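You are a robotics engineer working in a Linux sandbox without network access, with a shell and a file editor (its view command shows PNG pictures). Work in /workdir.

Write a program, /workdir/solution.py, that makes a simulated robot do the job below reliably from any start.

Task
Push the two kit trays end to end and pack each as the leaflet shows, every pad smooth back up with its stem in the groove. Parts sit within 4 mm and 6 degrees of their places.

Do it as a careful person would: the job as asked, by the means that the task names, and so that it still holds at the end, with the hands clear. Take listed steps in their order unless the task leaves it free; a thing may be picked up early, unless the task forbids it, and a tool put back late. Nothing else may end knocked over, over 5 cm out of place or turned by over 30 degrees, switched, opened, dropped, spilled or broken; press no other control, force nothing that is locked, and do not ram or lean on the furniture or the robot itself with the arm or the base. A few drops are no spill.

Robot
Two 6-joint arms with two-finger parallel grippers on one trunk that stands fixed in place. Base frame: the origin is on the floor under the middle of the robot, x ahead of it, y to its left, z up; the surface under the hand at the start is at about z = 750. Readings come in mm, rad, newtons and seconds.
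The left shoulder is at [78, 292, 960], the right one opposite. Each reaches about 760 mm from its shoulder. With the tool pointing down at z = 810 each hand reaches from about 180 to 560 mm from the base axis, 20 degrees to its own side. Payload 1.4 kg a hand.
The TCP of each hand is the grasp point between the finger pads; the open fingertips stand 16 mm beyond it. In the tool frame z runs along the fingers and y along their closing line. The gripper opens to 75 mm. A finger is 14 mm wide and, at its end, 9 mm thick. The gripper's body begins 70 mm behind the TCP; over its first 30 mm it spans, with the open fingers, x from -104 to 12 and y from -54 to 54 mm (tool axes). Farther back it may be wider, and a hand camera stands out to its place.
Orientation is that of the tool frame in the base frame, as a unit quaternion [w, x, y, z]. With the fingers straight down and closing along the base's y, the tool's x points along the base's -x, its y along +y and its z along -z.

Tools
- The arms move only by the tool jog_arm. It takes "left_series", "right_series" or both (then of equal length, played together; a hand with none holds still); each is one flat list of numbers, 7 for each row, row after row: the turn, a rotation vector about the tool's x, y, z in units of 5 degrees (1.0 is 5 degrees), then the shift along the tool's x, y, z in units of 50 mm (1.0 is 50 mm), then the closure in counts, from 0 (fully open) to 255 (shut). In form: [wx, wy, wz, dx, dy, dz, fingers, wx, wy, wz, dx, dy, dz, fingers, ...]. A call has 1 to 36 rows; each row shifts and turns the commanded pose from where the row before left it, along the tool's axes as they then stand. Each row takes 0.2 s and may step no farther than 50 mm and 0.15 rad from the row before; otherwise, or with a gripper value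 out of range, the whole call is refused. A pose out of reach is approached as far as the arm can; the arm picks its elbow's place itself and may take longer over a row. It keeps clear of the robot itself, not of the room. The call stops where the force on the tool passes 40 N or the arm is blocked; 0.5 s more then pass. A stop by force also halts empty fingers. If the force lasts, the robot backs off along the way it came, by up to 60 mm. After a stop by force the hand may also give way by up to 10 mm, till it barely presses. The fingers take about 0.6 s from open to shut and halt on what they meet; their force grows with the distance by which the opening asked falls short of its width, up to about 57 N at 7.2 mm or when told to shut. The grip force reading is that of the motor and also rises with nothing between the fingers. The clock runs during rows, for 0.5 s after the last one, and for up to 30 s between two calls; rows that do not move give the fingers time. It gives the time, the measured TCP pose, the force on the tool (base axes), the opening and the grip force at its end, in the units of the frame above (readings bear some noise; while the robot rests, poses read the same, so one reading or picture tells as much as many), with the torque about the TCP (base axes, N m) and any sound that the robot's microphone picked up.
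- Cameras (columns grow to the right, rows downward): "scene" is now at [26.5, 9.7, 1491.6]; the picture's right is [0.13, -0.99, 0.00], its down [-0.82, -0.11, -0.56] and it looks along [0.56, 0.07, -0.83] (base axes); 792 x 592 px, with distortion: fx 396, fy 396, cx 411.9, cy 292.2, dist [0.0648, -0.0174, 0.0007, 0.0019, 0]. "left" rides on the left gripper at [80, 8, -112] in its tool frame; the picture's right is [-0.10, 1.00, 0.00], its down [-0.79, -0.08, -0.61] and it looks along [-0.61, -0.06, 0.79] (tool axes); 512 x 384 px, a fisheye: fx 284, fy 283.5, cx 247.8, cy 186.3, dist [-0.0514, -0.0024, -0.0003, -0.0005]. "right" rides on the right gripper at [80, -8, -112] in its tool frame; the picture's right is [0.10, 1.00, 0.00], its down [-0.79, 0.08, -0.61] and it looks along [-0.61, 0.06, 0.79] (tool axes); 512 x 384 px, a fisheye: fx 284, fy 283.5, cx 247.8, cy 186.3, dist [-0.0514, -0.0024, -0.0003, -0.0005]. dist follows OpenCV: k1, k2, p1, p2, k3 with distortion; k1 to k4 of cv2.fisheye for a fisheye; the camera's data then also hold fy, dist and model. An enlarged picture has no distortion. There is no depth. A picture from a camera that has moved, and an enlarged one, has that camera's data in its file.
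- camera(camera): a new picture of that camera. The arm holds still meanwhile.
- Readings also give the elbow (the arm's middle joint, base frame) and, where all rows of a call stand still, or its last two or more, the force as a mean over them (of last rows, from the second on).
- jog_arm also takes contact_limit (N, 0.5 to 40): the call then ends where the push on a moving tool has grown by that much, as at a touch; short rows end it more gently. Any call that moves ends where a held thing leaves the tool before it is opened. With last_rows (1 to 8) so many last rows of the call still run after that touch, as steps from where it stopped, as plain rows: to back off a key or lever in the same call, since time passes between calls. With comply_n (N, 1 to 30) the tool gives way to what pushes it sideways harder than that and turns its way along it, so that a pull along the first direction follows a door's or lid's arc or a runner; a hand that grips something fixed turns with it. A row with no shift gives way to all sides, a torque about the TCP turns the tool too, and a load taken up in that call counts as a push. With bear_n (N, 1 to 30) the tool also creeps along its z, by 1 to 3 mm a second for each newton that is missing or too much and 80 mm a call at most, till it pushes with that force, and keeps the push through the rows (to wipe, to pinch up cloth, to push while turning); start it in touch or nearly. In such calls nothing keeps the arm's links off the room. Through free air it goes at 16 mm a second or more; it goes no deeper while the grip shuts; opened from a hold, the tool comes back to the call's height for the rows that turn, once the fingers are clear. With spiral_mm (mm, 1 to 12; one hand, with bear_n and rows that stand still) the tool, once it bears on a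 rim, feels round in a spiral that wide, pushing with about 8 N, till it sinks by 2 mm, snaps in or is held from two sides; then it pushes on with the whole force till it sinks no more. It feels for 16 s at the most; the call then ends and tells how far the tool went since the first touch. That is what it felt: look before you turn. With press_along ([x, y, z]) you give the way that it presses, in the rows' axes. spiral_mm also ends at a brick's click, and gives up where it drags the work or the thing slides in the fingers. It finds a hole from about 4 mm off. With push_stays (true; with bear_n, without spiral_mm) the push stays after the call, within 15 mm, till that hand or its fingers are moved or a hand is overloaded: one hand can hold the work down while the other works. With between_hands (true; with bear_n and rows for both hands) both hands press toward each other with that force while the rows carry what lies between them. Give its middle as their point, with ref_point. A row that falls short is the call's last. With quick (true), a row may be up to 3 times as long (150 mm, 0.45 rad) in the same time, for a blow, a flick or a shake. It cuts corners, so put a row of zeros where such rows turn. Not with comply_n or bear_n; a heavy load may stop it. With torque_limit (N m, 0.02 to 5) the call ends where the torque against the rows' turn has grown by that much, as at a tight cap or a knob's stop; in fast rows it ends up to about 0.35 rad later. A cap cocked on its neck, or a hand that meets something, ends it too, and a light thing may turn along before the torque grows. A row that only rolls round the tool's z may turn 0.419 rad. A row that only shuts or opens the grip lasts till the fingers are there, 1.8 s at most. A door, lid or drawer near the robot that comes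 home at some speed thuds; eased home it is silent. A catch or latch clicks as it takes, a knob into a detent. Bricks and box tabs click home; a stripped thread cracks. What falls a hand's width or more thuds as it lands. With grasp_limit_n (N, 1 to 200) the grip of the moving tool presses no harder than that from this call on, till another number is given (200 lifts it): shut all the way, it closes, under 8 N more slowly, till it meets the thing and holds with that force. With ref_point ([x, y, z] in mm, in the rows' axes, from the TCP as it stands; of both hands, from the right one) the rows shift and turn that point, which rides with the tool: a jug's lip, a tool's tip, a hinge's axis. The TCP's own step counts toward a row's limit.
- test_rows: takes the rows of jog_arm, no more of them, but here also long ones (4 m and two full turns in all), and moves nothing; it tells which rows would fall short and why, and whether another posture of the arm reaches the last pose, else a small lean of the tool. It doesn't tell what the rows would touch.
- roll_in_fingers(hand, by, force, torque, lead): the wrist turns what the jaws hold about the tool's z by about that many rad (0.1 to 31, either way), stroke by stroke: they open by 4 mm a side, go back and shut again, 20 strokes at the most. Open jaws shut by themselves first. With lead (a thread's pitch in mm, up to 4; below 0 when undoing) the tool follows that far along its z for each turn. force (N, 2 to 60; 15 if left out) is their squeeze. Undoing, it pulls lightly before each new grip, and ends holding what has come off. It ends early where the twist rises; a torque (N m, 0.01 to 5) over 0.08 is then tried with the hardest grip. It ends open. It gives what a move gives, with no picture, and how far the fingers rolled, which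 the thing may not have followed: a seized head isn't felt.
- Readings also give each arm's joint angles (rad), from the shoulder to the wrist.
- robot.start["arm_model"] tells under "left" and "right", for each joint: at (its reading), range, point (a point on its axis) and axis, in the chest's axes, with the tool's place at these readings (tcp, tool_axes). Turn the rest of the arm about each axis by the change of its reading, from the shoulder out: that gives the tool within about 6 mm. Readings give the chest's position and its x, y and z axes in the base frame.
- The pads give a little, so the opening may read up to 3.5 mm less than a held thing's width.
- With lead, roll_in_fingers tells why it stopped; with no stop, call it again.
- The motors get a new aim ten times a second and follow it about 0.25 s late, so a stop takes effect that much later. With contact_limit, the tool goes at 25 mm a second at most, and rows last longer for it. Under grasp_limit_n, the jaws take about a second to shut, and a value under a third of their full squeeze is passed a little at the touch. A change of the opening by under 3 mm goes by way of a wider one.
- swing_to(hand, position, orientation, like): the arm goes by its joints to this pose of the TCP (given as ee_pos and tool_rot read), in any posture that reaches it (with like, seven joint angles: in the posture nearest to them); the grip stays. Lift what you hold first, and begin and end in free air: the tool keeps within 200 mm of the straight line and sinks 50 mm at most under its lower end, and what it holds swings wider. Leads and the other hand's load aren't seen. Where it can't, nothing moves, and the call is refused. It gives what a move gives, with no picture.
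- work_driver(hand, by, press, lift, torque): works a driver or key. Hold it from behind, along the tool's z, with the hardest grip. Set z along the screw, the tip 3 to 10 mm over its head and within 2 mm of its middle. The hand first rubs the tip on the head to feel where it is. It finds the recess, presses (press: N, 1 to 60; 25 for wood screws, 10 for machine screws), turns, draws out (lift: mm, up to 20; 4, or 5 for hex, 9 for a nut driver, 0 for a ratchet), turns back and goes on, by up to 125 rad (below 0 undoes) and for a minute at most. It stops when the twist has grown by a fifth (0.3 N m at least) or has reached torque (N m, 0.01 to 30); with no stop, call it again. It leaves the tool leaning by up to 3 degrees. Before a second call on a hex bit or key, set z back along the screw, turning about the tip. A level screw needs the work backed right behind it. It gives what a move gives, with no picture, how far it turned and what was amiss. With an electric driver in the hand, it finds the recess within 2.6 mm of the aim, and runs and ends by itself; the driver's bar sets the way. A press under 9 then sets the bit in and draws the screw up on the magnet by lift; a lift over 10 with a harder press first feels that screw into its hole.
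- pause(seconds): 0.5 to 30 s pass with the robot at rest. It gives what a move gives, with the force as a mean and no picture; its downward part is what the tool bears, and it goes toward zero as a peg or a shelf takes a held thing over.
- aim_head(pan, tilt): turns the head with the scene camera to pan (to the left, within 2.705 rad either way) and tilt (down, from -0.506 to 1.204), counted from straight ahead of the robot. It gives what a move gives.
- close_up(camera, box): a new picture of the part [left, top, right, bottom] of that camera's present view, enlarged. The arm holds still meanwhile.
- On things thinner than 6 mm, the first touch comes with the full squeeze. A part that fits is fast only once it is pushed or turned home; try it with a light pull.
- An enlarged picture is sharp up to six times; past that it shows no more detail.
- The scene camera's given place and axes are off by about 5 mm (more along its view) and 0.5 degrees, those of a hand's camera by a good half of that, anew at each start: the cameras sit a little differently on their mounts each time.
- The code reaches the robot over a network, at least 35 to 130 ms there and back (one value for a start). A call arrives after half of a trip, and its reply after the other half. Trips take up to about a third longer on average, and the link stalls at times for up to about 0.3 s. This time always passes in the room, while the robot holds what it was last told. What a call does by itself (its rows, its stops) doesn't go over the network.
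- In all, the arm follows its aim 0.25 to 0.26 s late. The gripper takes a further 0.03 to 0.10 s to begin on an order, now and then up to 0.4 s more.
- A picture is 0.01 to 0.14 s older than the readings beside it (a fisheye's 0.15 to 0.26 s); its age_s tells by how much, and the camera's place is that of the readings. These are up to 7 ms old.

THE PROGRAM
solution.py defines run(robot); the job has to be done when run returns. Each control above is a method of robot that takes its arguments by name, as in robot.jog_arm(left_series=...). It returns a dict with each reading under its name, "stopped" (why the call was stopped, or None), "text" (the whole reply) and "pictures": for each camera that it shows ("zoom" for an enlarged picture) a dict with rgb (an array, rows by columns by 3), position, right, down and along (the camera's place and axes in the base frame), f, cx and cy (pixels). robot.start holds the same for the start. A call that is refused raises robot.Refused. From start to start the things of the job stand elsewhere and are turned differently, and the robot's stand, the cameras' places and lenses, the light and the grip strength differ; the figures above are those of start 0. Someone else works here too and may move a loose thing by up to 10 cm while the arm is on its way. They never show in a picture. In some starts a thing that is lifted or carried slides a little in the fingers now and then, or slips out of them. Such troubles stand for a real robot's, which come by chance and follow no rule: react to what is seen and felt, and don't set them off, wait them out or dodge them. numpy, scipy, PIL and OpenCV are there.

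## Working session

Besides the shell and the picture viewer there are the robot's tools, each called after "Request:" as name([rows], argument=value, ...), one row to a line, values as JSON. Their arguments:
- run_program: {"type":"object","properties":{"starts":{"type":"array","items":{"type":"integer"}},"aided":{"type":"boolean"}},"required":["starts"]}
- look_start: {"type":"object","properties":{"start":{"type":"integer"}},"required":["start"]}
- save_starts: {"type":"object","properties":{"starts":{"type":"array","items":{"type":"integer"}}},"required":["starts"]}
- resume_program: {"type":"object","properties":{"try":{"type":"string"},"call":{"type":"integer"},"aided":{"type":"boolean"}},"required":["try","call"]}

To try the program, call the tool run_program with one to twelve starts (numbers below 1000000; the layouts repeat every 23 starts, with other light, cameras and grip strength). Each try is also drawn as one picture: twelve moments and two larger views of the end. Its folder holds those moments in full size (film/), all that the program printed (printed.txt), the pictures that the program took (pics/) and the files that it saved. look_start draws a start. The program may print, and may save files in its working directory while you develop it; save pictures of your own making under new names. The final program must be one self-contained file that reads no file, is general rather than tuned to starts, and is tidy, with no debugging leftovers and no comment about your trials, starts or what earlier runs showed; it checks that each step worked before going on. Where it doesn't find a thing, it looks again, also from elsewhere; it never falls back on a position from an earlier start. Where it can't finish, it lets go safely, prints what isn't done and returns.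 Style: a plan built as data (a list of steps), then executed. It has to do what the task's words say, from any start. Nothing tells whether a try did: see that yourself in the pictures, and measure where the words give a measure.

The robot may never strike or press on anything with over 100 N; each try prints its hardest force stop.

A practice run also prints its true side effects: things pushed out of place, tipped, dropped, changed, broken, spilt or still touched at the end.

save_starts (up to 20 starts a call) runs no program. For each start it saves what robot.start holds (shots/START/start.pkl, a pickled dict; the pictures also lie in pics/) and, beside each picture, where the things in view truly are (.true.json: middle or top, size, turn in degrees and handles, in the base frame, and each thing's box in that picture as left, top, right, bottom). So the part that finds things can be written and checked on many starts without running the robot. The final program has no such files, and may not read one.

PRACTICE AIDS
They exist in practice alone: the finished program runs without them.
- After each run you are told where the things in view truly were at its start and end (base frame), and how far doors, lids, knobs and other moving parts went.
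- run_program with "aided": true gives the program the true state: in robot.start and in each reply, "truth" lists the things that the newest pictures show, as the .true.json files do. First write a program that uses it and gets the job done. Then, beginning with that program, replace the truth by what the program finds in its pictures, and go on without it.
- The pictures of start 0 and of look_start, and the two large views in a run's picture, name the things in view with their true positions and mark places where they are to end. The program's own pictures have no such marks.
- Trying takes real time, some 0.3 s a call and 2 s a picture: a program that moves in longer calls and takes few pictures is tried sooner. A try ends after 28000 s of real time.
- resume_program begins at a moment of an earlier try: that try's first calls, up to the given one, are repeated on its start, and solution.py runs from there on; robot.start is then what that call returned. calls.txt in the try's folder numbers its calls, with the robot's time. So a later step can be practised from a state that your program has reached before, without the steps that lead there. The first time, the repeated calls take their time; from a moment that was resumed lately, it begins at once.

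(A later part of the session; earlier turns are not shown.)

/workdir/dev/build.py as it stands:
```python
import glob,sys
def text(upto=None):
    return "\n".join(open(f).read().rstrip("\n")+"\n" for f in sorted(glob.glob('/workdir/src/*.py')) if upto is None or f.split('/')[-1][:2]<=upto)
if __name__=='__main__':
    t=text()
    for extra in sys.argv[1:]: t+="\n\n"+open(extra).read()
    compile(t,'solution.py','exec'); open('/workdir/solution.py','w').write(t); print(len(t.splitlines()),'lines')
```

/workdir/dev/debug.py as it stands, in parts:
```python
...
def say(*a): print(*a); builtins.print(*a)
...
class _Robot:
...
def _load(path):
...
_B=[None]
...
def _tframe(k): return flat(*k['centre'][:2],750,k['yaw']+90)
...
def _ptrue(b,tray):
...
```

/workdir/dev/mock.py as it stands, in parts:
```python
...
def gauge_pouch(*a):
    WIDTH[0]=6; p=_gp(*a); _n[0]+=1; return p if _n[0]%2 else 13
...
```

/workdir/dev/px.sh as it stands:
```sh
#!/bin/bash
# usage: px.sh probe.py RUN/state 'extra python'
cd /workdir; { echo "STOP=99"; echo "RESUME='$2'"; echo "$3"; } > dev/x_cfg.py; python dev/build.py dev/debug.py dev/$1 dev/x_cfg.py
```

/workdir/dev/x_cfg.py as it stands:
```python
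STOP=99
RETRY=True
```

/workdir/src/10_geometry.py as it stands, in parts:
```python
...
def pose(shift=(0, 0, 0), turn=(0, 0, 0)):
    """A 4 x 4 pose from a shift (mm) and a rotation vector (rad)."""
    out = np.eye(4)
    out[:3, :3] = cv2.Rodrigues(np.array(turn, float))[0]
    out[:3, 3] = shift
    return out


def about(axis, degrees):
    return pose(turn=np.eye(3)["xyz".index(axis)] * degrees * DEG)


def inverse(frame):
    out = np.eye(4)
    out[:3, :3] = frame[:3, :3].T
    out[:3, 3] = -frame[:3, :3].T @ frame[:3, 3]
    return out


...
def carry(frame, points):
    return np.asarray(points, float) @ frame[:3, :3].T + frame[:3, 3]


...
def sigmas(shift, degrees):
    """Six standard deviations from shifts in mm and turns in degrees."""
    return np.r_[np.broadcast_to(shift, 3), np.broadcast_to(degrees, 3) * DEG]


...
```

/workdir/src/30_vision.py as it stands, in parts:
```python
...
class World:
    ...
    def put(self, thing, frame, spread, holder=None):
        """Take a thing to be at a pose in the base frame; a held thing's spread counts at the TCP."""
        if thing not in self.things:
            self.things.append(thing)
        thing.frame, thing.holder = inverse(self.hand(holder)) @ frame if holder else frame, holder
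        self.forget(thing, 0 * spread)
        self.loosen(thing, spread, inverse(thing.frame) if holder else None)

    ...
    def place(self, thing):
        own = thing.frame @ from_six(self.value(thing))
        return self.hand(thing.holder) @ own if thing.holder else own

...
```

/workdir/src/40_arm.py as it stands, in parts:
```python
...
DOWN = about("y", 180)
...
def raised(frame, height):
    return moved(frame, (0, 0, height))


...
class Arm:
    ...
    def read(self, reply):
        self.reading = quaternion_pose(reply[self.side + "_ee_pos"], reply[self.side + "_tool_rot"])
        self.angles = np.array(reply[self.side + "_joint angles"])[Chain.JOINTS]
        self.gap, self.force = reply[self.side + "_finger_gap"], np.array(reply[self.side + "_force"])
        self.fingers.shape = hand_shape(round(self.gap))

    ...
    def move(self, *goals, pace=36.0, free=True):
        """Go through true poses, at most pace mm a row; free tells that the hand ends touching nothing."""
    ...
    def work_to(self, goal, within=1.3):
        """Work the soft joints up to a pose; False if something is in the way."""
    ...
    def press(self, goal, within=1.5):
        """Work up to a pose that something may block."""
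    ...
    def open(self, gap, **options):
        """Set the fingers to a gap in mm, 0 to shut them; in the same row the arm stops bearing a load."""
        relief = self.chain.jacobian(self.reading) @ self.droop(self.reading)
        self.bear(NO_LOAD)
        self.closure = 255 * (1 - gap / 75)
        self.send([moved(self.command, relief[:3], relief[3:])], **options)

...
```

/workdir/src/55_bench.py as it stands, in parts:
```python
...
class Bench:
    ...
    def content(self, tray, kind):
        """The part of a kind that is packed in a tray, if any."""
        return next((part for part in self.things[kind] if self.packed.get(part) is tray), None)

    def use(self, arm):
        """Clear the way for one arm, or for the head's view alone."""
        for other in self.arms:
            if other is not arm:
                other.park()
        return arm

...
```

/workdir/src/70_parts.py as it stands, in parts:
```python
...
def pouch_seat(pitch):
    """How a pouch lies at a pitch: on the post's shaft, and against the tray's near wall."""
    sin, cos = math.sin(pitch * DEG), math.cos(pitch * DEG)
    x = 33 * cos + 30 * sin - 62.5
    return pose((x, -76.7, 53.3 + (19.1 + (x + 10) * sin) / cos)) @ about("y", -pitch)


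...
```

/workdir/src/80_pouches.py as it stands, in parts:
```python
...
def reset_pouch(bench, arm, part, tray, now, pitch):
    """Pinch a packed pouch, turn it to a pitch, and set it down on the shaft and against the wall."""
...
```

View /workdir/v/above.png

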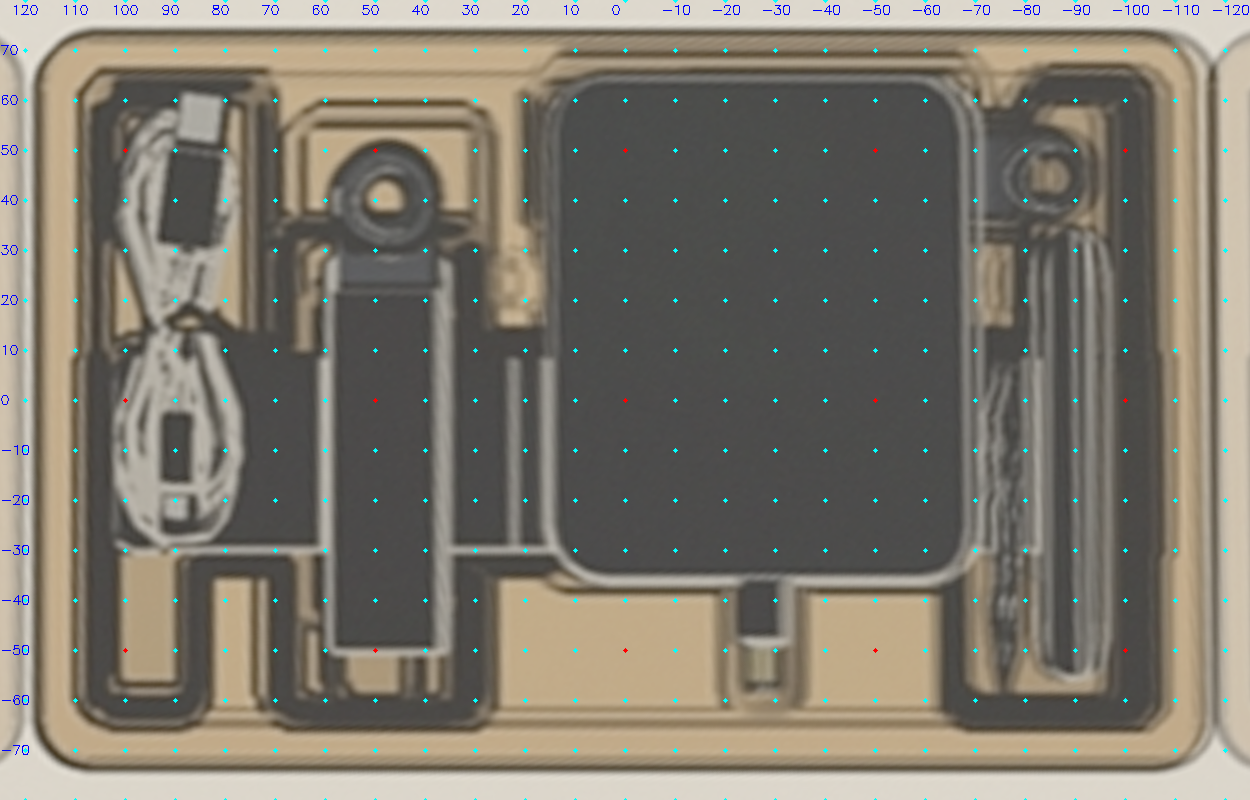

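```bash
cd /workdir; for s in 32 29 34 31; do ls runs/072_start$s | grep state_1[0-7] | tr '\n' ' '; echo; done; cat dev/debug.py | head -150 | cut -c1-220; grep -n "def hand_shape" -A16 src/20_shapes.py; grep -n "CREST" src/20_shapes.py
```

```text
state_10_509.pkl state_11_538.pkl state_12_588.pkl state_13_814.pkl state_14_867.pkl state_15_913.pkl state_16_977.pkl state_17_1030.pkl 
state_10_463.pkl state_11_509.pkl state_12_634.pkl state_13_665.pkl state_14_721.pkl state_15_750.pkl state_16_752.pkl state_17_759.pkl 
state_10_484.pkl state_11_515.pkl state_12_568.pkl state_13_643.pkl state_14_699.pkl state_15_732.pkl state_16_734.pkl state_17_763.pkl 
state_10_563.pkl state_11_592.pkl state_12_763.pkl state_13_790.pkl state_14_870.pkl state_15_900.pkl state_16_965.pkl state_17_981.pkl 
# ---- development only
import pickle, time, json
np.set_printoptions(precision=1, suppress=True, linewidth=200)
import builtins
_log=open('log.txt','w',buffering=1); _moves=open('moves.txt','w',buffering=1)
def print(*a,**k): builtins.print(*a,file=_log)
def say(*a): print(*a); builtins.print(*a)
_count=[0]; _shown=[]; _T0=time.time()
def six(f): return np.round(to_six(f)/sigmas(1,1),1).tolist()
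def _draw(view,items,fits):
    im=np.ascontiguousarray((255*(view.rgb/255.)**.6).astype('u1'))
    for shape,rel,others,color in fits:
        for p in edges(view,shape,rel,others)[1]: cv2.circle(im,tuple((p*16).astype(int)),12,color,-1,cv2.LINE_AA,4)
    return im
_obs=World.observe; _match=World.match; _learn=World.learn; _pic=Sight.picture
_last={}
def _picture(self,arm,points):
    v=_pic(self,arm,points)
    if v is not None: _count[0]+=1; v.n=_count[0]; v.fits=[]
    return v
def _m(self,view,thing,slack=0.0):
    f=_match(self,view,thing,slack); _last.setdefault('fits',[]).append(f); return f
def _save(view): cv2.imwrite(f'v{view.n:03d}.jpg',_draw(view,None,view.fits)[:,:,::-1],[cv2.IMWRITE_JPEG_QUALITY,88])
def _o(self,view,thing):
    _last['fits']=[]; before=self.relative(view,thing); others=self.around(view,thing)
    r=_obs(self,view,thing); f=max(_last['fits'],key=lambda f:f.share)
    print(f"  v{view.n} {view.arm.side[0] if view.arm else 's'} {thing.name}: {r} {'/'.join(f'{g.share:.2f}' for g in _last['fits'])} L{f.length:.0f} d={six(inverse(before)@(self.relative(view,thing) if r else f.pose))}"
    view.fits.append((thing.shape,self.relative(view,thing) if r else f.pose,others,(0,255,0) if r else (255,0,0))); _save(view)
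    return r
World.observe=_o; World.match=_m; Sight.picture=_picture
_admit=Sight.admit
def _a(self,thing,frame,*a):
    r=_admit(self,thing,frame,*a); print(f'  v{_count[0]} admit {thing.name} {r}',six(self.world.place(thing) if r else frame)); return r
Sight.admit=_a
_find=Sight.find
_NAME={'tray':'kit tray','post':'kit post','link':'kit link arm','pad':'kit charging pad','pouch':'kit screw pouch','cable':'kit cable bundle'}
def _true(kind,t):
    f=flat(*t['centre'],t['yaw']+(90 if kind in('tray','link','pad') else 0))@pose(-np.array(_MID.get(kind,(0,0,51)),float)); f[2,3]=KINDS[kind].heights[0]; return f
def _f(self,things,*a,**k):
    lost=_find(self,things,*a,**k); kind=things[0].kind
    if lost: say('VISION missed',len(lost),kind.name,'hand' if len(a)>1 else 'head')
    if _rb[0].truth:
        _rb[0].camera(camera='scene'); T=[_true(kind.name,t) for t in _rb[0].truth if t['name']==_NAME[kind.name]]
        for th in things:
            if th in lost or not T: continue
            f=self.world.place(th); g=min(T,key=lambda g:np.linalg.norm((g-f)[:3,3])); d=np.linalg.norm((g-f)[:3,3]); h=wrapped(heading(g)-heading(f))
            if d>35 or abs(h)>8: say(f'VISION wrong {th.name} {d:.0f} {h:.0f}')
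    if FIX and not _B[0].row and a:
        _rb[0].camera(camera='scene'); T=[_true(kind.name,t) for t in _rb[0].truth if t['name']==_NAME[kind.name]]
        for th in things:
            if th in lost: continue
            f=self.world.place(th); g=min(T,key=lambda g:np.linalg.norm((g-f)[:3,3])); d=np.linalg.norm((g-f)[:3,3]); h=wrapped(heading(g)-heading(f))
            if d>22 or abs(h)>8: say(f'VISION wrong {th.name} {d:.0f} {h:.0f}'); self.world.drop(th); lost.append(th)
        for th in lost[:]:
            for g in T:
                if all(o.shape is not th.shape or np.linalg.norm((self.world.place(o)-g)[:3,3])>22 for o in self.world.things):
                    self.world.put(th,g,sigmas((5,5,.5),(.5,.5,1))); r=self.look(None,th); say('VISION fixed',th.name,r); lost.remove(th); break
    return lost
Sight.find=_f
def calib(world):
    for k in world.blocks:
        if isinstance(k,tuple) and k[1] in('joints','mount','stand'): print('   ',k[0].side,k[1],world.value(k)/(DEG if k[1] in('joints','sag') else sigmas(1,1)))
    print('    scene',world.value('scene')/sigmas(1,1))
# ---- harness: call count, truth, saved states
class _Robot:
    def __init__(s,r): s.r=r; s.n=0; s.start=r.start; s.Refused=r.Refused; s.truth=[]; s.t=0
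    def __getattr__(s,k):
        f=getattr(s.r,k)
        def g(**kw):
            if s.n>1500: raise RuntimeError('too many calls')
            o=f(**kw); s.n+=1; s.t=o.get('time_s',s.t)
            if o.get('truth'): s.truth=o['truth']; _watch(s,k)
            if o.get('stopped'): print('  STOPPED',o['stopped'])
            for l in o.get('text','').splitlines():
                if any(w in l.lower() for w in('sound','heard','thud','click')): print('  SOUND',l[:200])
            if k=='jog_arm':
                side='left' if 'left_series' in kw else 'right'
                _moves.write(f"{s.n} t{s.t:.1f} {side[0]} rows {len(kw[side+'_series'])//7} q {np.round(o[side+'_joint angles'],2).tolist()} p {o[side+'_ee_pos']} gap {o[side+'_finger_gap']} F {o[side+'_force']} \n")
                for kk,v in o.items():
                    if kk not in _KNOWN and not kk.startswith(('left_','right_')) and 'joints allow' not in kk: print('  REPLY',s.n,kk,str(v)[:200])
            if k=='jog_arm': s.last=o
            return o
        return g
_seen={}; _KNOWN={'stopped','text','pictures','truth','time_s','chest position','chest axes','head pan, tilt'}
def _watch(r,k):
    if k not in('camera','close_up'): return
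    with open('truth.jsonl','a') as f: f.write(json.dumps([r.n,r.t,[(t['name'],t['centre'],t['yaw'],t['tilt'],t['foot_top_z']) for t in r.truth],[(a.gap,six(a.hand)) for a in _B[0].arms] if _B[0] else None])+'\n')
    for t in r.truth:
        old=_seen.setdefault(t['name'],[]); c=np.array(t['centre']); full=len(old)>=(2 if t['name'].startswith('kit') else 1)
        d=[np.linalg.norm(c-o) for o in old]
        if d and min(d)<6: old[int(np.argmin(d))]=c; continue
        if not full: old.append(c); continue
        same=[np.array(u['centre']) for u in r.truth if u['name']==t['name'] and u is not t]
        d=[x+(1e4 if any(np.linalg.norm(o-u)<6 for u in same) else 0) for x,o in zip(d,old)]; i=int(np.argmin(d))
        held=_B[0] and any(x.holder and x.kind and x.kind.name in t['name'] and np.linalg.norm(_B[0].place(x)[:3,3]-c)<60 for x in _B[0].world.things)
        if not held and not(t['name']=='kit tray' and _pushing[0]): print(f"  MOVED call {r.n} {t['name']} {old[i]} -> {c} yaw {t['yaw']} tilt {t['tilt']} z {t['foot_top_z']}")
        old[i]=c
_pushing=[0]
_G=globals(); _rb=[None]
def _names(): return {id(v):k for k,v in _G.items() if isinstance(v,(type,Shape))}
def _dump(bench,name):
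    names=_names()
    class P(pickle.Pickler):
        def persistent_id(s,o):
            if o is _rb[0]: return '@robot'
            return names.get(id(o)) if isinstance(o,(type,Shape)) and getattr(o,'__module__','')==Shape.__module__ else None
    for v in bench.sight.lenses.values(): v.rgb=v.rgb[:2,:2]; v.tones={}; v.slopes={}
    P(open(name,'wb')).dump(bench)
def _load(path):
    class U(pickle.Unpickler):
        def persistent_load(s,k): return _rb[0] if k=='@robot' else _G[k]
    b=U(open(path,'rb')).load()
    for a in b.arms:
        if not isinstance(a.load,tuple): a.load=NO_LOAD
        a.fingers.shape=hand_shape(round(a.gap))
        c=a.chain; c.twists=np.zeros((6,4,4)); c.twists[:,:3,:3]=np.cross(np.eye(3),c.axes[:,None]); c.twists[:,:3,3]=np.cross(c.points,c.axes)
    for k,ts in b.things.items():
        for t in ts: t.kind=KINDS[k]; t.__dict__.setdefault('failed_picks',[]); t.__dict__.setdefault('origin',None); t.__dict__.setdefault('fell_at',None); t.shape=KINDS[k].shape
    return b
_perform=perform; _run=run; RESUME=None; STOP=99; RETRY=False; GOON=False; FIX=False; VERB=False; ZOOM=True
def perform(bench,step):
    i=PLAN.index(step) if step in PLAN else -1; r=_rb[0]
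    _B[0]=bench
    if i==STOP: _dump(bench,f'state_{i}_{r.n}.pkl')
    if i>=STOP: return True
    _dump(bench,f'state_{i}_{r.n}.pkl'); print(f'== {i} {step.what} call {r.n} t {r.t:.0f} real {time.time()-_T0:.0f}',*(['ROW',np.array(six(inverse(beside(bench,bench.trays[0]))@bench.place(bench.trays[0])))[[0,1,5]]] i
    ok=_perform(bench,step) if RETRY else _once(bench,step)
    if not ok: say('FAILED',step.what)
    if not ok and GOON and i>2 and step.action is not pack: return True
    if not ok and GOON and i>2:
        ps=[p for p in bench.things[step.arguments[0]] if p not in bench.packed]
        for p in sorted(ps,key=lambda p:(not p.holder,p.frame is not None))[:1]:
            if p.holder: p.holder.bear(NO_LOAD); p.holder.open(75)
            bench.world.drop(p); bench.packed[p]=None
        return True
    return ok
def run(robot):
    import traceback
    try: _run2(robot)
    except Exception as e: print(traceback.format_exc()); say('CRASH',repr(e)[:100])
def _run2(robot):
    r=_rb[0]=_Robot(robot)
    if RESUME:
        _,i,n=RESUME.split('/')[-1][:-4].split('_'); r.n=int(n); b=_B[0]=_load('/workdir/runs/'+RESUME)
        for s in PLAN[int(i):]:
            if not perform(b,s): print('not done',s.what); break
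        try: b.use(None)
        except Trouble as e: print(e)
    else: _run(r)
    _report(r)
106:def hand_shape(gap):
107-    """The gripper in the tool's frame; FINGER gives z, both edges' x, and the inner and outer y."""
108-    levels = [np.array([(front, inner, z), (front, outer, z), (back, inner, z), (back, 0.8 * outer, z)])
109-              + (0, gap / 2, 0) for z, front, back, inner, outer in FINGER]
110-    pieces = [np.vstack(pair) * (1, side, 1) for pair in zip(levels, levels[1:]) for side in (1, -1)]
111-    body = [block((-104, 10), (-50, 50), (-85, -64)), peg((-44, 0), 36, -250, -85)[::4]]
112-    walls = [np.vstack(pieces[first:last:2]) for first, last in ((0, 6), (1, 6), (6, 14), (7, 14))]
113-    return Shape(pieces + body, "dark", share=0.7, length=150, drawn=10, walls=walls + body)
114-
115-
116-def hand_points(gap):
117-    """Points all over what the gripper and its camera can touch with, in the tool's frame."""
118-    def filled(*spans):
119-        return block(*(np.linspace(low, high, int(abs(high - low) / 9) + 2) for low, high in spans))
120-
121-    fingers = [filled((back, 7), (side * gap / 2, side * (gap / 2 + thick)), zs) for side in (1, -1)
122-               for zs, back, thick in (((3, -8), -33, 8.5), ((-8, -16), -34, 14.5), ((-16, -32), -53, 16.5),
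92:CREST = [(-28.2, 1, 0), (-23, 1.5, -1.4), (-19.5, 0.8, -2.7), (-14.7, 2.1, -0.9), (-9.3, 2.8, -0.4), (-4.7, 1, -2.2),
95:CREST_HEIGHT = 28.2
96:POUCH = Shape([sheet([(x, y) for x, *ys in pair for y in ys], (CREST_HEIGHT, CREST_HEIGHT + 0.2))
97:               for pair in zip(CREST, CREST[1:])],
```

```bash
cd /workdir; sed -n 150,260p dev/debug.py | cut -c1-330; sed -n 92,105p src/20_shapes.py
```

```text
    _report(r)
    say(f'== end call {r.n} t {r.t:.0f} real {time.time()-_T0:.0f}')
_B=[None]
_MID={'post':(7.5,0,1),'link':(0,0,8),'pad':(-11,0,4),'pouch':(0,0,15),'cable':(-.5,.8,7)}
def _tframe(k): return flat(*k['centre'][:2],750,k['yaw']+90)
def _cmp(bench,part,tray,tag='belief'):
    T=_rb[0].truth; c=carry(bench.place(part),_MID[part.kind.name]); tp=bench.place(tray)
    near=lambda name,p:min([t for t in T if name in t['name']],key=lambda t:np.linalg.norm(np.subtract(t['centre'],p)),default=None)
    t,k=near(part.kind.name+(' ' if part.kind.name in('link','cable') else ''),c),near('kit tray',tp[:3,3]+(0,0,50))
    if t and k: print(f'    {tag} {part.kind.name} true',carry(inverse(_tframe(k)),t['centre']),'belief err',carry(inverse(tp),c)-carry(inverse(_tframe(k)),t['centre']),'yaw',wrapped(t['yaw']-k['yaw']-90),'tilt',t['tilt'],'z',np.subtract(t['foot_top_z'],750))
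def _report(r):
    if r.start.get('truth') is None and not r.truth: return
    r.camera(camera='scene'); T=r.truth; trays=[t for t in T if t['name']=='kit tray']; b=_B[0]
    for t in T:
        if t['name'].startswith('kit') and t not in trays and trays:
            k=min(trays,key=lambda k:np.hypot(*np.subtract(k['centre'],t['centre'])[:2])); p=carry(inverse(_tframe(k)),t['centre'])
            if abs(p[0])<75 and abs(p[1])<120: print(' TRUE',t['name'][4:],'tray',k['centre'][1],p,'yaw',wrapped(t['yaw']-k['yaw']-90),'tilt',t['tilt'],'z',np.subtract(t['foot_top_z'],750))
    if ZOOM and b:
        for n,t in zip('RL',b.trays):
            if t.frame is not None: cv2.imwrite(f'end_{n}.jpg',_pic(b.sight,None,carry(b.place(t),TRAY.points)).rgb[:,:,::-1])
_lu=line_up
def line_up(bench,part,tray):
    try: return _lu(bench,part,tray)
    finally: _cmp(bench,part,tray)
_push=push
def push(bench,tray,goal,spot):
    print(f' push {tray.name} at {spot.point[:2]} way {spot.way[:2]} need {shortfall(spot,bench.place(tray),goal):.1f} from {six(bench.place(tray))}')
    _push(bench,tray,goal,spot); print(f'  -> left {shortfall(spot,bench.place(tray),goal):.1f} at {six(bench.place(tray))}')
_settle=Arm.work_to; _press=Arm.press
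def _p(self,goal,**k):
    n=_rb[0].n; _press(self,goal,**k); print(f'  press {self.side[0]} x{_rb[0].n-n} {np.round(difference(self.hand,goal)/sigmas(1,1),1).tolist()} F {self.force}')
Arm.press=_p
def _s(self,goal,*a,**k):
    n=_rb[0].n
    try: return _settle(self,goal,*a,**k)
    finally: print(f'  settle {self.side[0]} x{_rb[0].n-n} {np.round(difference(self.hand,goal)/sigmas(1,1),1).tolist()}'+(f' bias {self.friction.mean[:,0]*1e3} F {self.force}' if VERB else ''))
Arm.work_to=_s
_track=Bench.track
def _t(self,arm,thing):
    _pushing[0]=1
    try: _track(self,arm,thing)
    finally: _pushing[0]=0
    pass; print('    hand in thing',six(inverse(self.place(thing))@arm.hand@inverse(WEDGE)),'F',arm.force)
Bench.track=_t
def _once(bench,step):
    try: step.action(bench,*step.arguments); return True
    except Trouble as e:
        print('TROUBLE',e); return False
_pick=pick_up; _put=put_down; _open=Arm.open; _pack=pack
def pick_up(bench,part,grip):
    print(f' pick {part.name} {grip.arm.side} room {grip.room:.0f} at {six(bench.place(part))} grip {six(grip.pick@inverse(DOWN))}')
    _pick(bench,part,grip); a=grip.arm; print('  lifted gap',a.gap,'F',a.force,'lead',a.lead()*1e3,'bias',a.friction.mean[:,0]*1e3,'band',a.friction.mean[:,1]*1e3)
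def put_down(bench,part,tray,packing):
    _cur[:]=bench,part,tray,packing.seat
    try: _put(bench,part,tray,packing)
    finally: _cur[:]=[]
_cur=[]
def _op(self,gap,**k):
    if _cur: b,p,t,s=_cur
    h=self.hand; _open(self,gap,**k)
    if _cur and _rb[0].truth: _rb[0].camera(camera='scene'); _cmp(b,p,t,'after')
    pass; print(f'  open {gap:.0f}: gap {self.gap} force {_rb[0].last[self.side+"_grasp_force"]} hand moved',np.round(difference(self.hand,h)/sigmas(1,1),1).tolist())
Arm.open=_op
def pack(bench,kind,index):
    _pack(bench,kind,index)
    for p,t in bench.packed.items():
        if p.kind.name==kind and t is bench.trays[index]: print(' PACKED',p.name,'off',six(inverse(bench.place(t)@PACKING[kind].seat)@bench.place(p)),'tray',six(bench.place(t))); _cmp(bench,p,t,'packed')
PLAN[:]=[s._replace(action=pack) if s.action is _pack else s for s in PLAN]

_lg=let_go
def let_go(b,p,frame,spread,*a):
    t=min(b.trays,key=lambda t:np.linalg.norm((b.place(t)-b.place(p))[:3,3]))
    print('  release at',six(inverse(frame)@b.place(p)),'F',p.holder.force)
    if _rb[0].truth: _rb[0].camera(camera='scene'); _cmp(b,p,t,'before')
    _lg(b,p,frame,spread,*a)
_mf=misfit
def misfit(b,arm,p,t):
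    o=_mf(b,arm,p,t); print(' MISFIT %s %.2f'%(p.kind.name,o),six(inverse(b.place(t)@PACKING[p.kind.name].seat)@b.place(p)),_tr(b,p.kind.name,t)); return o
_GOAL={'post':(-2,2.3,55),'link':(44.7,-40.5,82),'pad':(3.7,-27.8,99),'pouch':(-27.3,-76.7,84.5),'cable':(16,88,77)}
def _tr(b,kind,tray):
    r=_rb[0]
    if not r.truth: return ''
    T=r.truth; tp=b.place(tray); K=[t for t in T if t['name']=='kit tray']
    if not K: return 'no tray'
    k=min(K,key=lambda t:np.linalg.norm(np.subtract(t['centre'],tp[:3,3])))
    ps=[(carry(inverse(_tframe(k)),t['centre'])-_GOAL[kind],t) for t in T if t['name']==_NAME[kind]]
    if not ps: return 'hidden'
    c,t=min(ps,key=lambda p:np.linalg.norm(p[0]))
    return 'true %.0f,%.0f,%.0f e%.0f y%.0f'%(*c,np.ptp(t['foot_top_z']),(t['yaw']-k['yaw']+45)%90-45)
_gp=gauge_pouch; _fp=fit_pouch; _SH=[]
def fit_pouch(views):
    o=_fp(views); _last['score']=o[2]; _last['views']=[(dict(v.__dict__,arm=None,tones={},slopes={}),t) for v,t in views]
    for v,t in views: v.fits.append((POUCH,t@o[1],[],(0,255,0))); _save(v)
    return o
def _ptrue(b,tray):
    r=_rb[0]
    if not r.truth: return ''
    r.camera(camera='scene'); T=r.truth; tp=b.place(tray)
    k=min([t for t in T if t['name']=='kit tray'],key=lambda t:np.linalg.norm(np.subtract(t['centre'],tp[:3,3])))
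    ps=[(carry(inverse(_tframe(k)),t['centre']),t) for t in T if 'pouch' in t['name']]
    ps=[p for p in ps if abs(p[0][1])<118 and abs(p[0][0])<80]
    if not ps: return 'hidden'
    c,t=ps[0]; e=t['foot_top_z'][1]-t['foot_top_z'][0]; p=math.degrees(math.asin(min(e/72.5,1))-math.atan2(30,66))
    return 'true %.0f,%.0f,%.0f p%.0f y%.0f l%d'%(*(c-(-27.3,-76.7,84.5)),p,wrapped(t['yaw']-k['yaw']-90),t['tilt']-90)
def gauge_pouch(b,arm,part,tray):
    try: p=_gp(b,arm,part,tray)
    except Trouble: print(' GAUGE fail %.2f'%_last.get('score',0),_ptrue(b,tray)); raise
    rel=inverse(b.place(tray))@b.place(part); s=six(rel)
    print(' GAUGE %s %.0f,%.0f,%.0f p%.1f y%.0f l%.0f'%(arm.side[0],*(carry(rel,(0,0,15))-(-27.3,-76.7,84.5)),p,s[5],s[3]),'s%.2f'%_last['score'],_ptrue(b,tray)); return p
CREST = [(-28.2, 1, 0), (-23, 1.5, -1.4), (-19.5, 0.8, -2.7), (-14.7, 2.1, -0.9), (-9.3, 2.8, -0.4), (-4.7, 1, -2.2),
         (-2.7, 1.6, -1.8), (0, 1.4, -1.4), (3.8, 1.1, -2.2), (10.3, 2.5, -1.4), (15.3, 1.1, -2.4),
         (19.6, 2.6, -1.7), (24.1, 1, -2), (28, 1.6, 0.8)]
CREST_HEIGHT = 28.2
POUCH = Shape([sheet([(x, y) for x, *ys in pair for y in ys], (CREST_HEIGHT, CREST_HEIGHT + 0.2))
               for pair in zip(CREST, CREST[1:])],
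              "grey", step=1.0, rough=0.3, share=0.5, length=40, walls=[block((-33, 33), (-2.5, 2.5), (0, 29))])
LIMB = Shape([peg((0, 0), 42, -30, 290)[::4]], "any")
CAMERA = Shape([block((10, 95), (-16, 16), (-125, -88))], "any")
FINGER = [(16, 6.2, -5.1, 0.4, 3.0), (12, 6.5, -9.3, 0.5, 3.5), (0, 7, -17, 0, 5.2), (-12, 7.3, -27, 0.5, 7.0),
          (-25, 7.5, -39.5, 1.4, 12.1), (-38, 7.5, -54, 2.9, 17.5), (-50, 7.5, -78, 4, 22.5), (-64, 8, -100, 4, 25)]


@functools.lru_cache(None)
```

```bash
cd /workdir; cat > dev/x_pouch4.py <<'EOF'
_T=[None]
def _P(): 
    s=_ptrue(_B[0],_T[0]).split(); return s[1]+s[2]+s[3] if len(s)>2 else '?'
TOP=np.array([33,0,30.])
def _stroke(bench,arm,part,tray,now,aim,v):
    tp=bench.place(tray); a=carry(inverse(tp)@bench.place(part),TOP); b=carry(pouch_seat(aim),TOP); b[1]=a[1]
    def tip(p,dx=0,dz=0): return tp@pose(p+(dx,0,dz))@about('y',v.get('t',0))@DOWN@pose((0,0,-16))
    out=[]
    def rec(): out.append('[%.1f,%.1f]'%tuple((carry(inverse(tp)@arm.hand,(0,0,16))-b)[[0,2]])+_P())
    arm.closure=255
    arm.move(tip(a,0,10)); arm.work_to(tip(a,0,4),0.7); 
    for kind,dx,dz in v['path']:
        if kind=='m': arm.move(tip(b,dx,dz),pace=v.get('pace',2),free=False)
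        elif kind=='p': arm.press(tip(b,dx,dz),within=0.7)
        elif kind=='a': arm.move(tip(a,dx,dz),pace=v.get('pace',2),free=False)
        rec()
    arm.move(raised(arm.hand,12),pace=4); out.append(_P())
    bench.world.put(part, tp @ pouch_seat(aim), sigmas(2, 4))
    return out
def _run2(robot):
    r=_rb[0]=_Robot(robot); b=_B[0]=_load('/workdir/runs/'+RESUME)
    def post(): return ['%.0f,%.0f e%.0f'%(*carry(inverse(_tframe(k)),t['centre'])[:2],t['foot_top_z'][1]-t['foot_top_z'][0]) for t in r.truth for k in r.truth if k['name']=='kit tray' and t['name']=='kit post' and abs(t['centre'][1]-b.place(tray)[1,3])<40 and abs(k['centre'][1]-t['centre'][1])<40]
    for index,trials in TRIALS:
        arm,tray=b.use(b.arms[index]),b.trays[index]; part=b.content(tray,'pouch'); _T[0]=tray
        try:
            p=gauge_pouch(b,arm,part,tray); say('start %.0f'%p,_P(),*post())
            for name,aim in trials:
                if name=='tip':
                    if p>aim-4: continue
                    reset_pouch(b,arm,part,tray,p,aim); o=[]
                else: o=_stroke(b,arm,part,tray,p,aim,V[name])
                p=gauge_pouch(b,arm,part,tray)
                say(name,aim,'|',*o,'g%.0f'%p,*post())
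        except Trouble as e: say(e)
    b.use(None)
V={'a':dict(path=[('m',0,0)]),'b':dict(path=[('m',-3,0)]),'c':dict(path=[('m',3,0),('m',-4,0)]),'d':dict(path=[('m',0,-1.5),('m',-5,-1.5)]),
   'e':dict(path=[('p',0,0),('m',-6,0)])}
EOF
dev/px.sh x_pouch4.py 072_start31/state_11_592.pkl "TRIALS=[(1,[('a',11),('tip',24),('c',11),('tip',24),('d',11)]),(0,[('b',11),('tip',24),('e',11)])]"
```

```text
2124 lines
```

Request:
resume_program(try="072_start31", call=592, aided=true)

```text
start 31: the program ran to its end; ended at 947 s after 164 calls; force stops 0; side effects: none; picture: runs/073_start31/film.png
truly, at the start (base frame, mm): kit post middle [568.0, 49.0, 804.0], turned 0.0 degrees; kit link arm middle [327.0, -457.0, 764.0], turned -98.0 degrees; kit charging pad middle [401.0, 310.0, 788.0], turned -84.0 degrees; kit screw pouch middle [529.0, -492.0, 771.0], turned -100.0 degrees; kit cable bundle middle [423.0, -474.0, 764.0], turned -102.0 degrees; kit tray middle [416.0, -172.0, 801.0], turned -93.0 degrees; kit post middle [568.0, -196.0, 804.0], turned 0.0 degrees; kit link arm middle [374.0, -465.0, 764.0], turned -101.0 degrees; kit charging pad middle [545.0, 318.0, 788.0], turned -89.0 degrees; kit screw pouch middle [578.0, -501.0, 771.0], turned -100.0 degrees; kit cable bundle middle [478.0, -484.0, 764.0], turned -99.0 degrees; kit tray middle [350.0, 106.0, 801.0], turned 91.0 degrees; small parts board middle [445.0, -478.0, 759.0], turned -100.0 degrees; pad rest middle [474.0, 314.0, 767.0], turned -87.0 degrees; post rest middle [558.0, -75.0, 775.0], turned -90.0 degrees
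truly, at the end (base frame, mm): kit post middle [383.0, 115.0, 805.0], turned -2.0 degrees; kit link arm middle [422.0, -164.0, 832.0], turned -92.0 degrees; kit charging pad middle [386.0, 87.0, 849.0], turned -91.0 degrees; kit screw pouch middle [355.0, 41.0, 834.0], turned -2.0 degrees; kit cable bundle middle [423.0, -474.0, 764.0], turned -102.0 degrees; kit tray middle [379.0, -123.0, 801.0], turned -91.0 degrees; kit post middle [379.0, -121.0, 805.0], turned -1.0 degrees; kit link arm middle [426.0, 76.0, 832.0], turned -91.0 degrees; kit charging pad middle [383.0, -152.0, 849.0], turned -91.0 degrees; kit screw pouch middle [351.0, -198.0, 834.0], turned -1.0 degrees; kit cable bundle middle [478.0, -484.0, 764.0], turned -99.0 degrees; kit tray middle [384.0, 116.0, 801.0], turned -92.0 degrees; small parts board middle [445.0, -478.0, 759.0], turned -100.0 degrees; pad rest middle [474.0, 314.0, 767.0], turned -87.0 degrees
start 26 1,-0,-0p26y-4 0,-1 e95
a 11 | [0.4,2.2]1,-0,0p15y-6 1,-0,0p15y-6 g16 0,-1 e95
tip 24 | g26 0,-1 e95
c 11 | [4.4,1.2]1,-2,2p11y0 [-0.3,0.2]-1,-2,2p6y0 0,-2,2p10y0 g12 0,-1 e95
tip 24 | g37 0,-1 e95
d 11 | [1.7,3.3]1,1,-0p19y0 [0.4,3.3]-0,1,-0p19y0 1,1,-0p24y0 g23 -1,-1 e95
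start 16 -0,-2,0p17y0 -1,2 e95
b 11 | [-1.1,0.8]-0,-2,0p14y0 -0,-2,0p14y0 g13 -1,2 e95
tip 24 | g30 -0,2 e95
e 11 | [2.3,0.3]1,1,0p14y0 [-1.9,-0.1]-0,1,2p9y0 1,1,-0p19y0 g19 -0,2 e95
```

```bash
cd /workdir; cat > dev/x_pouch4.py <<'EOF'
_T=[None]
def _P(): 
    s=_ptrue(_B[0],_T[0]).split(); return s[2]+(s[3] if s[3]!='y0' else '') if len(s)>2 else '?'
TOP=np.array([33,0,30.])
def _stroke(bench,arm,part,tray,now,aim,v):
    tp=bench.place(tray); a=carry(inverse(tp)@bench.place(part),TOP); b=carry(pouch_seat(aim),TOP); b[1]=v.get('y',-77) 
    def tip(p,dx=0,dz=0): return tp@pose(p+(dx+v.get('x0',0),0,dz))@about('y',v.get('t',0))@DOWN@pose((0,0,-16))
    out=[]
    def rec(): out.append('[%.1f,%.1f]'%tuple((carry(inverse(tp)@arm.hand,(0,0,16))-b)[[0,2]])+_P())
    arm.closure=255
    arm.move(tip(a,0,10)); arm.work_to(tip(a,0,4),0.7)
    roll=v.get('r',0.3)*(now-aim)+v.get('r0',0)
    arm.move(tip(a,0,0.5),tip(b,roll),pace=2,free=False)
    for _ in range(v.get('fb',0)):
        if abs((arm.hand-tip(b,roll))[2,3])>0.5: arm.move(tip(b,roll),pace=2,free=False)
    rec()
    d=v.get('d',4)
    if v.get('split'): arm.move(tip(b,-d),pace=2,free=False); rec(); arm.move(tip(b,-d-3,5),tip(b,-d-3,12),pace=2,free=False)
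    else: arm.move(tip(b,-d),tip(b,-d-3,4),tip(b,-d-3,12),pace=v.get('pace',2),free=False)
    out.append(_P())
    bench.world.put(part, tp @ pouch_seat(aim), sigmas(2, 4))
    return out
def _tip(bench,arm,part,tray,now,aim):
    tp=bench.place(tray); a=carry(inverse(tp)@bench.place(part),TOP)
    def tip(p,dx=0,dz=0): return tp@pose(p+(dx,0,dz))@DOWN@pose((0,0,-16))
    arm.closure=255
    arm.move(tip(a,0,10)); arm.work_to(tip(a,0,4),0.7); arm.move(tip(a,0,0),tip(a,1,-1.5),tip(a,1+(aim-now)/3,-1.5),tip(a,1+(aim-now)/3,12),pace=2,free=False)
def _run2(robot):
    r=_rb[0]=_Robot(robot); b=_B[0]=_load('/workdir/runs/'+RESUME)
    def post(): return ['%.0f,%.0f e%.0f'%(*carry(inverse(_tframe(k)),t['centre'])[:2],t['foot_top_z'][1]-t['foot_top_z'][0]) for t in r.truth for k in r.truth if k['name']=='kit tray' and t['name']=='kit post' and abs(t['centre'][1]-b.place(tray)[1,3])<40 and abs(k['centre'][1]-t['centre'][1])<40]
    for index,trials in TRIALS:
        arm,tray=b.use(b.arms[index]),b.trays[index]; part=b.content(tray,'pouch'); _T[0]=tray
        try:
            p=gauge_pouch(b,arm,part,tray); say('start %.0f'%p,_P(),*post())
            for name,aim in trials:
                if p<18: _tip(b,arm,part,tray,p,23); p=gauge_pouch(b,arm,part,tray)
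                was=p; o=_stroke(b,arm,part,tray,p,aim,V[name])
                p=gauge_pouch(b,arm,part,tray)
                say(name,aim,'| %.0f'%was,*o,'g%.0f'%p,*post())
        except Trouble as e: say(e)
    b.use(None)
V={'a':dict(),'f':dict(fb=2),'s':dict(fb=2,split=1),'d':dict(fb=2,d=7,split=1)}
EOF
dev/px.sh x_pouch4.py 072_start31/state_11_592.pkl "TRIALS=[(i,[('s',10),('f',10),('d',10),('a',10),('s',10),('f',10)]) for i in (1,0)]"
```

```text
2129 lines
```

Request:
resume_program(try="072_start31", call=592, aided=true)

```text
start 31: the program ran to its end; ended at 1159 s after 358 calls; force stops 0; side effects: none; picture: runs/074_start31/film.png
truly, at the start (base frame, mm): kit post middle [568.0, 49.0, 804.0], turned 0.0 degrees; kit link arm middle [327.0, -457.0, 764.0], turned -98.0 degrees; kit charging pad middle [401.0, 310.0, 788.0], turned -84.0 degrees; kit screw pouch middle [529.0, -492.0, 771.0], turned -100.0 degrees; kit cable bundle middle [423.0, -474.0, 764.0], turned -102.0 degrees; kit tray middle [416.0, -172.0, 801.0], turned -93.0 degrees; kit post middle [568.0, -196.0, 804.0], turned 0.0 degrees; kit link arm middle [374.0, -465.0, 764.0], turned -101.0 degrees; kit charging pad middle [545.0, 318.0, 788.0], turned -89.0 degrees; kit screw pouch middle [578.0, -501.0, 771.0], turned -100.0 degrees; kit cable bundle middle [478.0, -484.0, 764.0], turned -99.0 degrees; kit tray middle [350.0, 106.0, 801.0], turned 91.0 degrees; small parts board middle [445.0, -478.0, 759.0], turned -100.0 degrees; pad rest middle [474.0, 314.0, 767.0], turned -87.0 degrees; post rest middle [558.0, -75.0, 775.0], turned -90.0 degrees
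truly, at the end (base frame, mm): kit post middle [380.0, 115.0, 806.0], turned 178.0 degrees; kit link arm middle [422.0, -164.0, 832.0], turned -91.0 degrees; kit charging pad middle [386.0, 88.0, 850.0], turned -91.0 degrees; kit screw pouch middle [352.0, 40.0, 838.0], turned -3.0 degrees; kit cable bundle middle [423.0, -474.0, 764.0], turned -102.0 degrees; kit tray middle [379.0, -123.0, 801.0], turned -91.0 degrees; kit post middle [375.0, -121.0, 806.0], turned 179.0 degrees; kit link arm middle [426.0, 76.0, 832.0], turned -92.0 degrees; kit charging pad middle [384.0, -152.0, 850.0], turned -91.0 degrees; kit screw pouch middle [349.0, -202.0, 838.0], turned 2.0 degrees; kit cable bundle middle [478.0, -484.0, 764.0], turned -99.0 degrees; kit tray middle [383.0, 116.0, 801.0], turned -92.0 degrees; small parts board middle [445.0, -478.0, 759.0], turned -100.0 degrees; pad rest middle [474.0, 314.0, 767.0], turned -87.0 degrees
start 26 p26y-4 0,-1 e95
s 10 | 26 [4.9,0.4]p8y-2 [-1.9,-0.6]p2 p4 g4 -4,-1 e104
f 10 | 16 [3.5,1.4]p10 p10 g12 -4,-1 e104
d 10 | 7 [-0.2,0.1]p4y-2 [-5.9,0.7]p5y-2 p5y-2 g7 -4,-1 e104
a 10 | 5 [-0.4,-0.4]p4y-2 p4y-2 g5 -4,-1 e104
s 10 | 6 [-0.6,0.1]p4y-1 [-3.6,0.0]p4y-1 p4y-2 g4 -4,-1 e104
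f 10 | 6 [0.3,-0.3]p4y-1 p4y-1 g2 -3,-1 e104
start 16 p17 -1,2 e95
s 10 | 11 [2.0,0.3]p11y1 [-1.6,0.8]p11y1 p11y1 g10 -1,2 e95
f 10 | 9 [0.4,0.5]p10y2 p10y2 g9 -1,2 e95
d 10 | 10 [-1.0,-0.1]p5y2 [-5.1,0.9]p9y2 p9y2 g8 -0,2 e95
a 10 | 3 [-2.1,-0.2]p4y3 p4y3 g4 -4,2 e104
s 10 | 6 [-0.6,-0.1]p6y2 [-2.8,0.2]p6y2 p6y2 g6 -4,2 e104
f 10 | 6 [-0.6,0.1]p4y3 p4y3 g3 -4,2 e104
```

```bash
cd /workdir; python - <<'EOF'
s=open('dev/x_pouch4.py').read()
a=s.index("    d=v.get('d',4)"); b=s.index("    out.append(_P())\n    bench.world.put")
s=s[:a]+"    d=v.get('d',0); arm.move(tip(b,roll+d,4),tip(b,roll+d,12),pace=3,free=False)\n"+s[b:]
s=s.replace("if p<18: _tip(b,arm,part,tray,p,23); p=gauge_pouch(b,arm,part,tray)","if p<15: reset_pouch(b,arm,part,tray,p,20); p=gauge_pouch(b,arm,part,tray)")
s=s[:s.index("V={")]+"V={'0':dict(fb=2,r=0),'1':dict(fb=2,r=.15),'3':dict(fb=2,r=.3),'n':dict(fb=2,r=.15,d=-2)}\n"
open('dev/x_pouch4.py','w').write(s)
EOF
dev/px.sh x_pouch4.py 072_start31/state_11_592.pkl "TRIALS=[(i,[('1',11),('0',11),('3',11),('n',11),('0',11)]) for i in (1,0)]"
grep -n -A14 "== 9 \|== 10 " runs/072_start27/log.txt | cut -c1-200 | head -5; awk '/== 9 /,/== 10 /' runs/072_start27/log.txt | grep -v "^  v" | cut -c1-170 | head -48
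```

```text
2127 lines
421:== 9 pack a pouch into the left tray call 393 t 494 real 1189 ROW [1.1 0.3 0.3]
422- pick pouch 2 right room 6 at [580.6, -384.8, 756.0, 0.3, -0.1, -91.3] grip [25.1, -0.9, 41.9, 3.0, -20.0, -0.5]
423-  v143 r pouch 2: True 0.75 L79 d=[-1.2, 0.8, -0.5, 0.1, 0.1, 0.0]
424-  v144 r pouch 2: True 0.89 L75 d=[0.1, -0.4, 0.1, 0.0, -0.1, -0.2]
425-  settle r x1 [-0.0, 0.8, -0.2, -0.0, 0.1, -0.2]
== 9 pack a pouch into the left tray call 393 t 494 real 1189 ROW [1.1 0.3 0.3]
 pick pouch 2 right room 6 at [580.6, -384.8, 756.0, 0.3, -0.1, -91.3] grip [25.1, -0.9, 41.9, 3.0, -20.0, -0.5]
  settle r x1 [-0.0, 0.8, -0.2, -0.0, 0.1, -0.2]
  settle r x3 [0.7, -0.0, 0.2, 0.1, -0.0, 0.1]
  open 0: gap 4.8 force 35.7 hand moved [1.5, -0.4, 2.1, -0.1, -0.4, -0.0]
  lifted gap 4.8 F [-1.   0.6 -2.5] lead [ -4.9 -24.8  -2.    2.7   4.    1.7] bias [-2.9 -6.5  2.2 -2.4 -2.2 -4.8] band [ 4.4 14.3  5.5  4.   7.9  7.3]
    belief pouch true [-28. -83. 142.] belief err [-6.2 -0.4  3.8] yaw 0.0 tilt 90 z [121. 164.]
  settle r x2 [1.1, 0.6, 0.1, 0.2, -0.2, 0.1]
    belief pouch true [-20. -75. 118.] belief err [-6.5 -0.6  2.6] yaw 1.0 tilt 90 z [ 97. 140.]
  settle r x3 [0.4, -0.5, -1.0, -0.1, 0.1, -0.1]
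  settle r x2 [0.3, -0.6, 1.5, 0.2, -0.1, 0.0]
  settle r x5 [0.4, 1.3, 9.2, 0.7, -0.6, 0.1]
  settle r x4 [1.3, -0.5, 0.1, 0.2, -0.0, -0.1]
    belief pouch true [-22.3 -75.6 121. ] belief err [-5.1 -1.1  1.5] yaw 0.0 tilt 88 z [ 99. 142.]
  settle r x2 [-0.0, 0.5, -0.2, 0.0, 0.3, -0.1]
  settle r x2 [0.1, 0.9, 1.7, 0.3, -0.2, 0.1]
  settle r x5 [1.1, 0.6, 9.7, 0.8, -0.7, -0.0]
  settle r x3 [-0.5, 0.9, 2.2, -0.1, -0.1, 0.3]
    belief pouch true [-19.3 -73.7 123. ] belief err [-6.1 -1.3  1.7] yaw -1.0 tilt 88 z [101. 144.]
  settle r x5 [-0.2, -0.9, -2.9, -0.0, 0.1, -0.0]
  settle r x3 [-0.1, 0.2, 1.8, 0.2, -0.1, -0.1]
  settle r x5 [0.8, 0.7, 9.7, 0.6, -0.6, -0.1]
  settle r x2 [-1.0, -0.4, -3.2, -0.3, 0.4, 0.1]
    belief pouch true [-25.3 -72.6 118. ] belief err [-5.4 -1.4  1.8] yaw 0.0 tilt 87 z [ 97. 139.]
  settle r x5 [0.1, -0.3, -2.2, -0.1, -0.0, 0.1]
  settle r x2 [-0.3, 0.7, 1.3, 0.2, -0.1, -0.1]
  settle r x5 [0.6, 0.6, 9.1, 0.5, -0.5, 0.0]
pack a pouch into the left tray: pouch 2 does not go down into its place
    belief pouch true [-29.5 -83.5 146. ] belief err [-5.9 -1.   2.1] yaw -1.0 tilt 88 z [124. 167.]
  settle r x2 [1.4, 1.1, 2.3, 0.2, -0.4, -0.0]
    belief pouch true [-19.3 -73.7 123. ] belief err [-6.  -0.7  1.8] yaw -1.0 tilt 88 z [101. 145.]
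  settle r x2 [-1.1, -0.6, 0.7, -0.3, -0.1, 0.0]
  settle r x2 [0.3, -0.2, 2.2, 0.0, -0.3, 0.1]
  settle r x5 [1.0, 0.3, 9.5, 0.5, -0.7, 0.0]
  settle r x2 [0.3, 1.1, -2.1, 0.0, 0.1, 0.1]
    belief pouch true [-22.3 -74.6 118. ] belief err [-6.1 -1.3  2.1] yaw 0.0 tilt 88 z [ 96. 140.]
  settle r x3 [0.0, 0.2, 1.4, 0.2, -0.1, -0.1]
  settle r x1 [-0.1, 0.2, 2.0, 0.1, -0.1, 0.2]
  settle r x5 [0.4, 0.3, 9.4, 0.4, -0.5, -0.1]
  settle r x2 [0.4, 0.3, -1.4, 0.0, 0.1, -0.3]
    belief pouch true [-19.3 -72.7 119. ] belief err [-6.5 -1.1  2. ] yaw -1.0 tilt 88 z [ 96. 141.]
  settle r x2 [-0.6, -0.2, 2.1, 0.2, -0.1, 0.2]
  settle r x2 [0.5, -0.0, 2.2, 0.2, -0.1, -0.2]
  settle r x5 [0.5, 1.1, 9.8, 0.5, -0.7, 0.1]
  settle r x2 [0.6, 0.5, -0.6, 0.1, 0.1, 0.2]
    belief pouch true [-21.3 -72.6 119. ] belief err [-6.4 -1.7  2.8] yaw -1.0 tilt 89 z [ 97. 142.]
  settle r x0 [0.2, 0.8, -0.9, 0.2, 0.0, 0.1]
  settle r x3 [0.5, 0.4, 1.9, 0.2, -0.1, 0.0]
```

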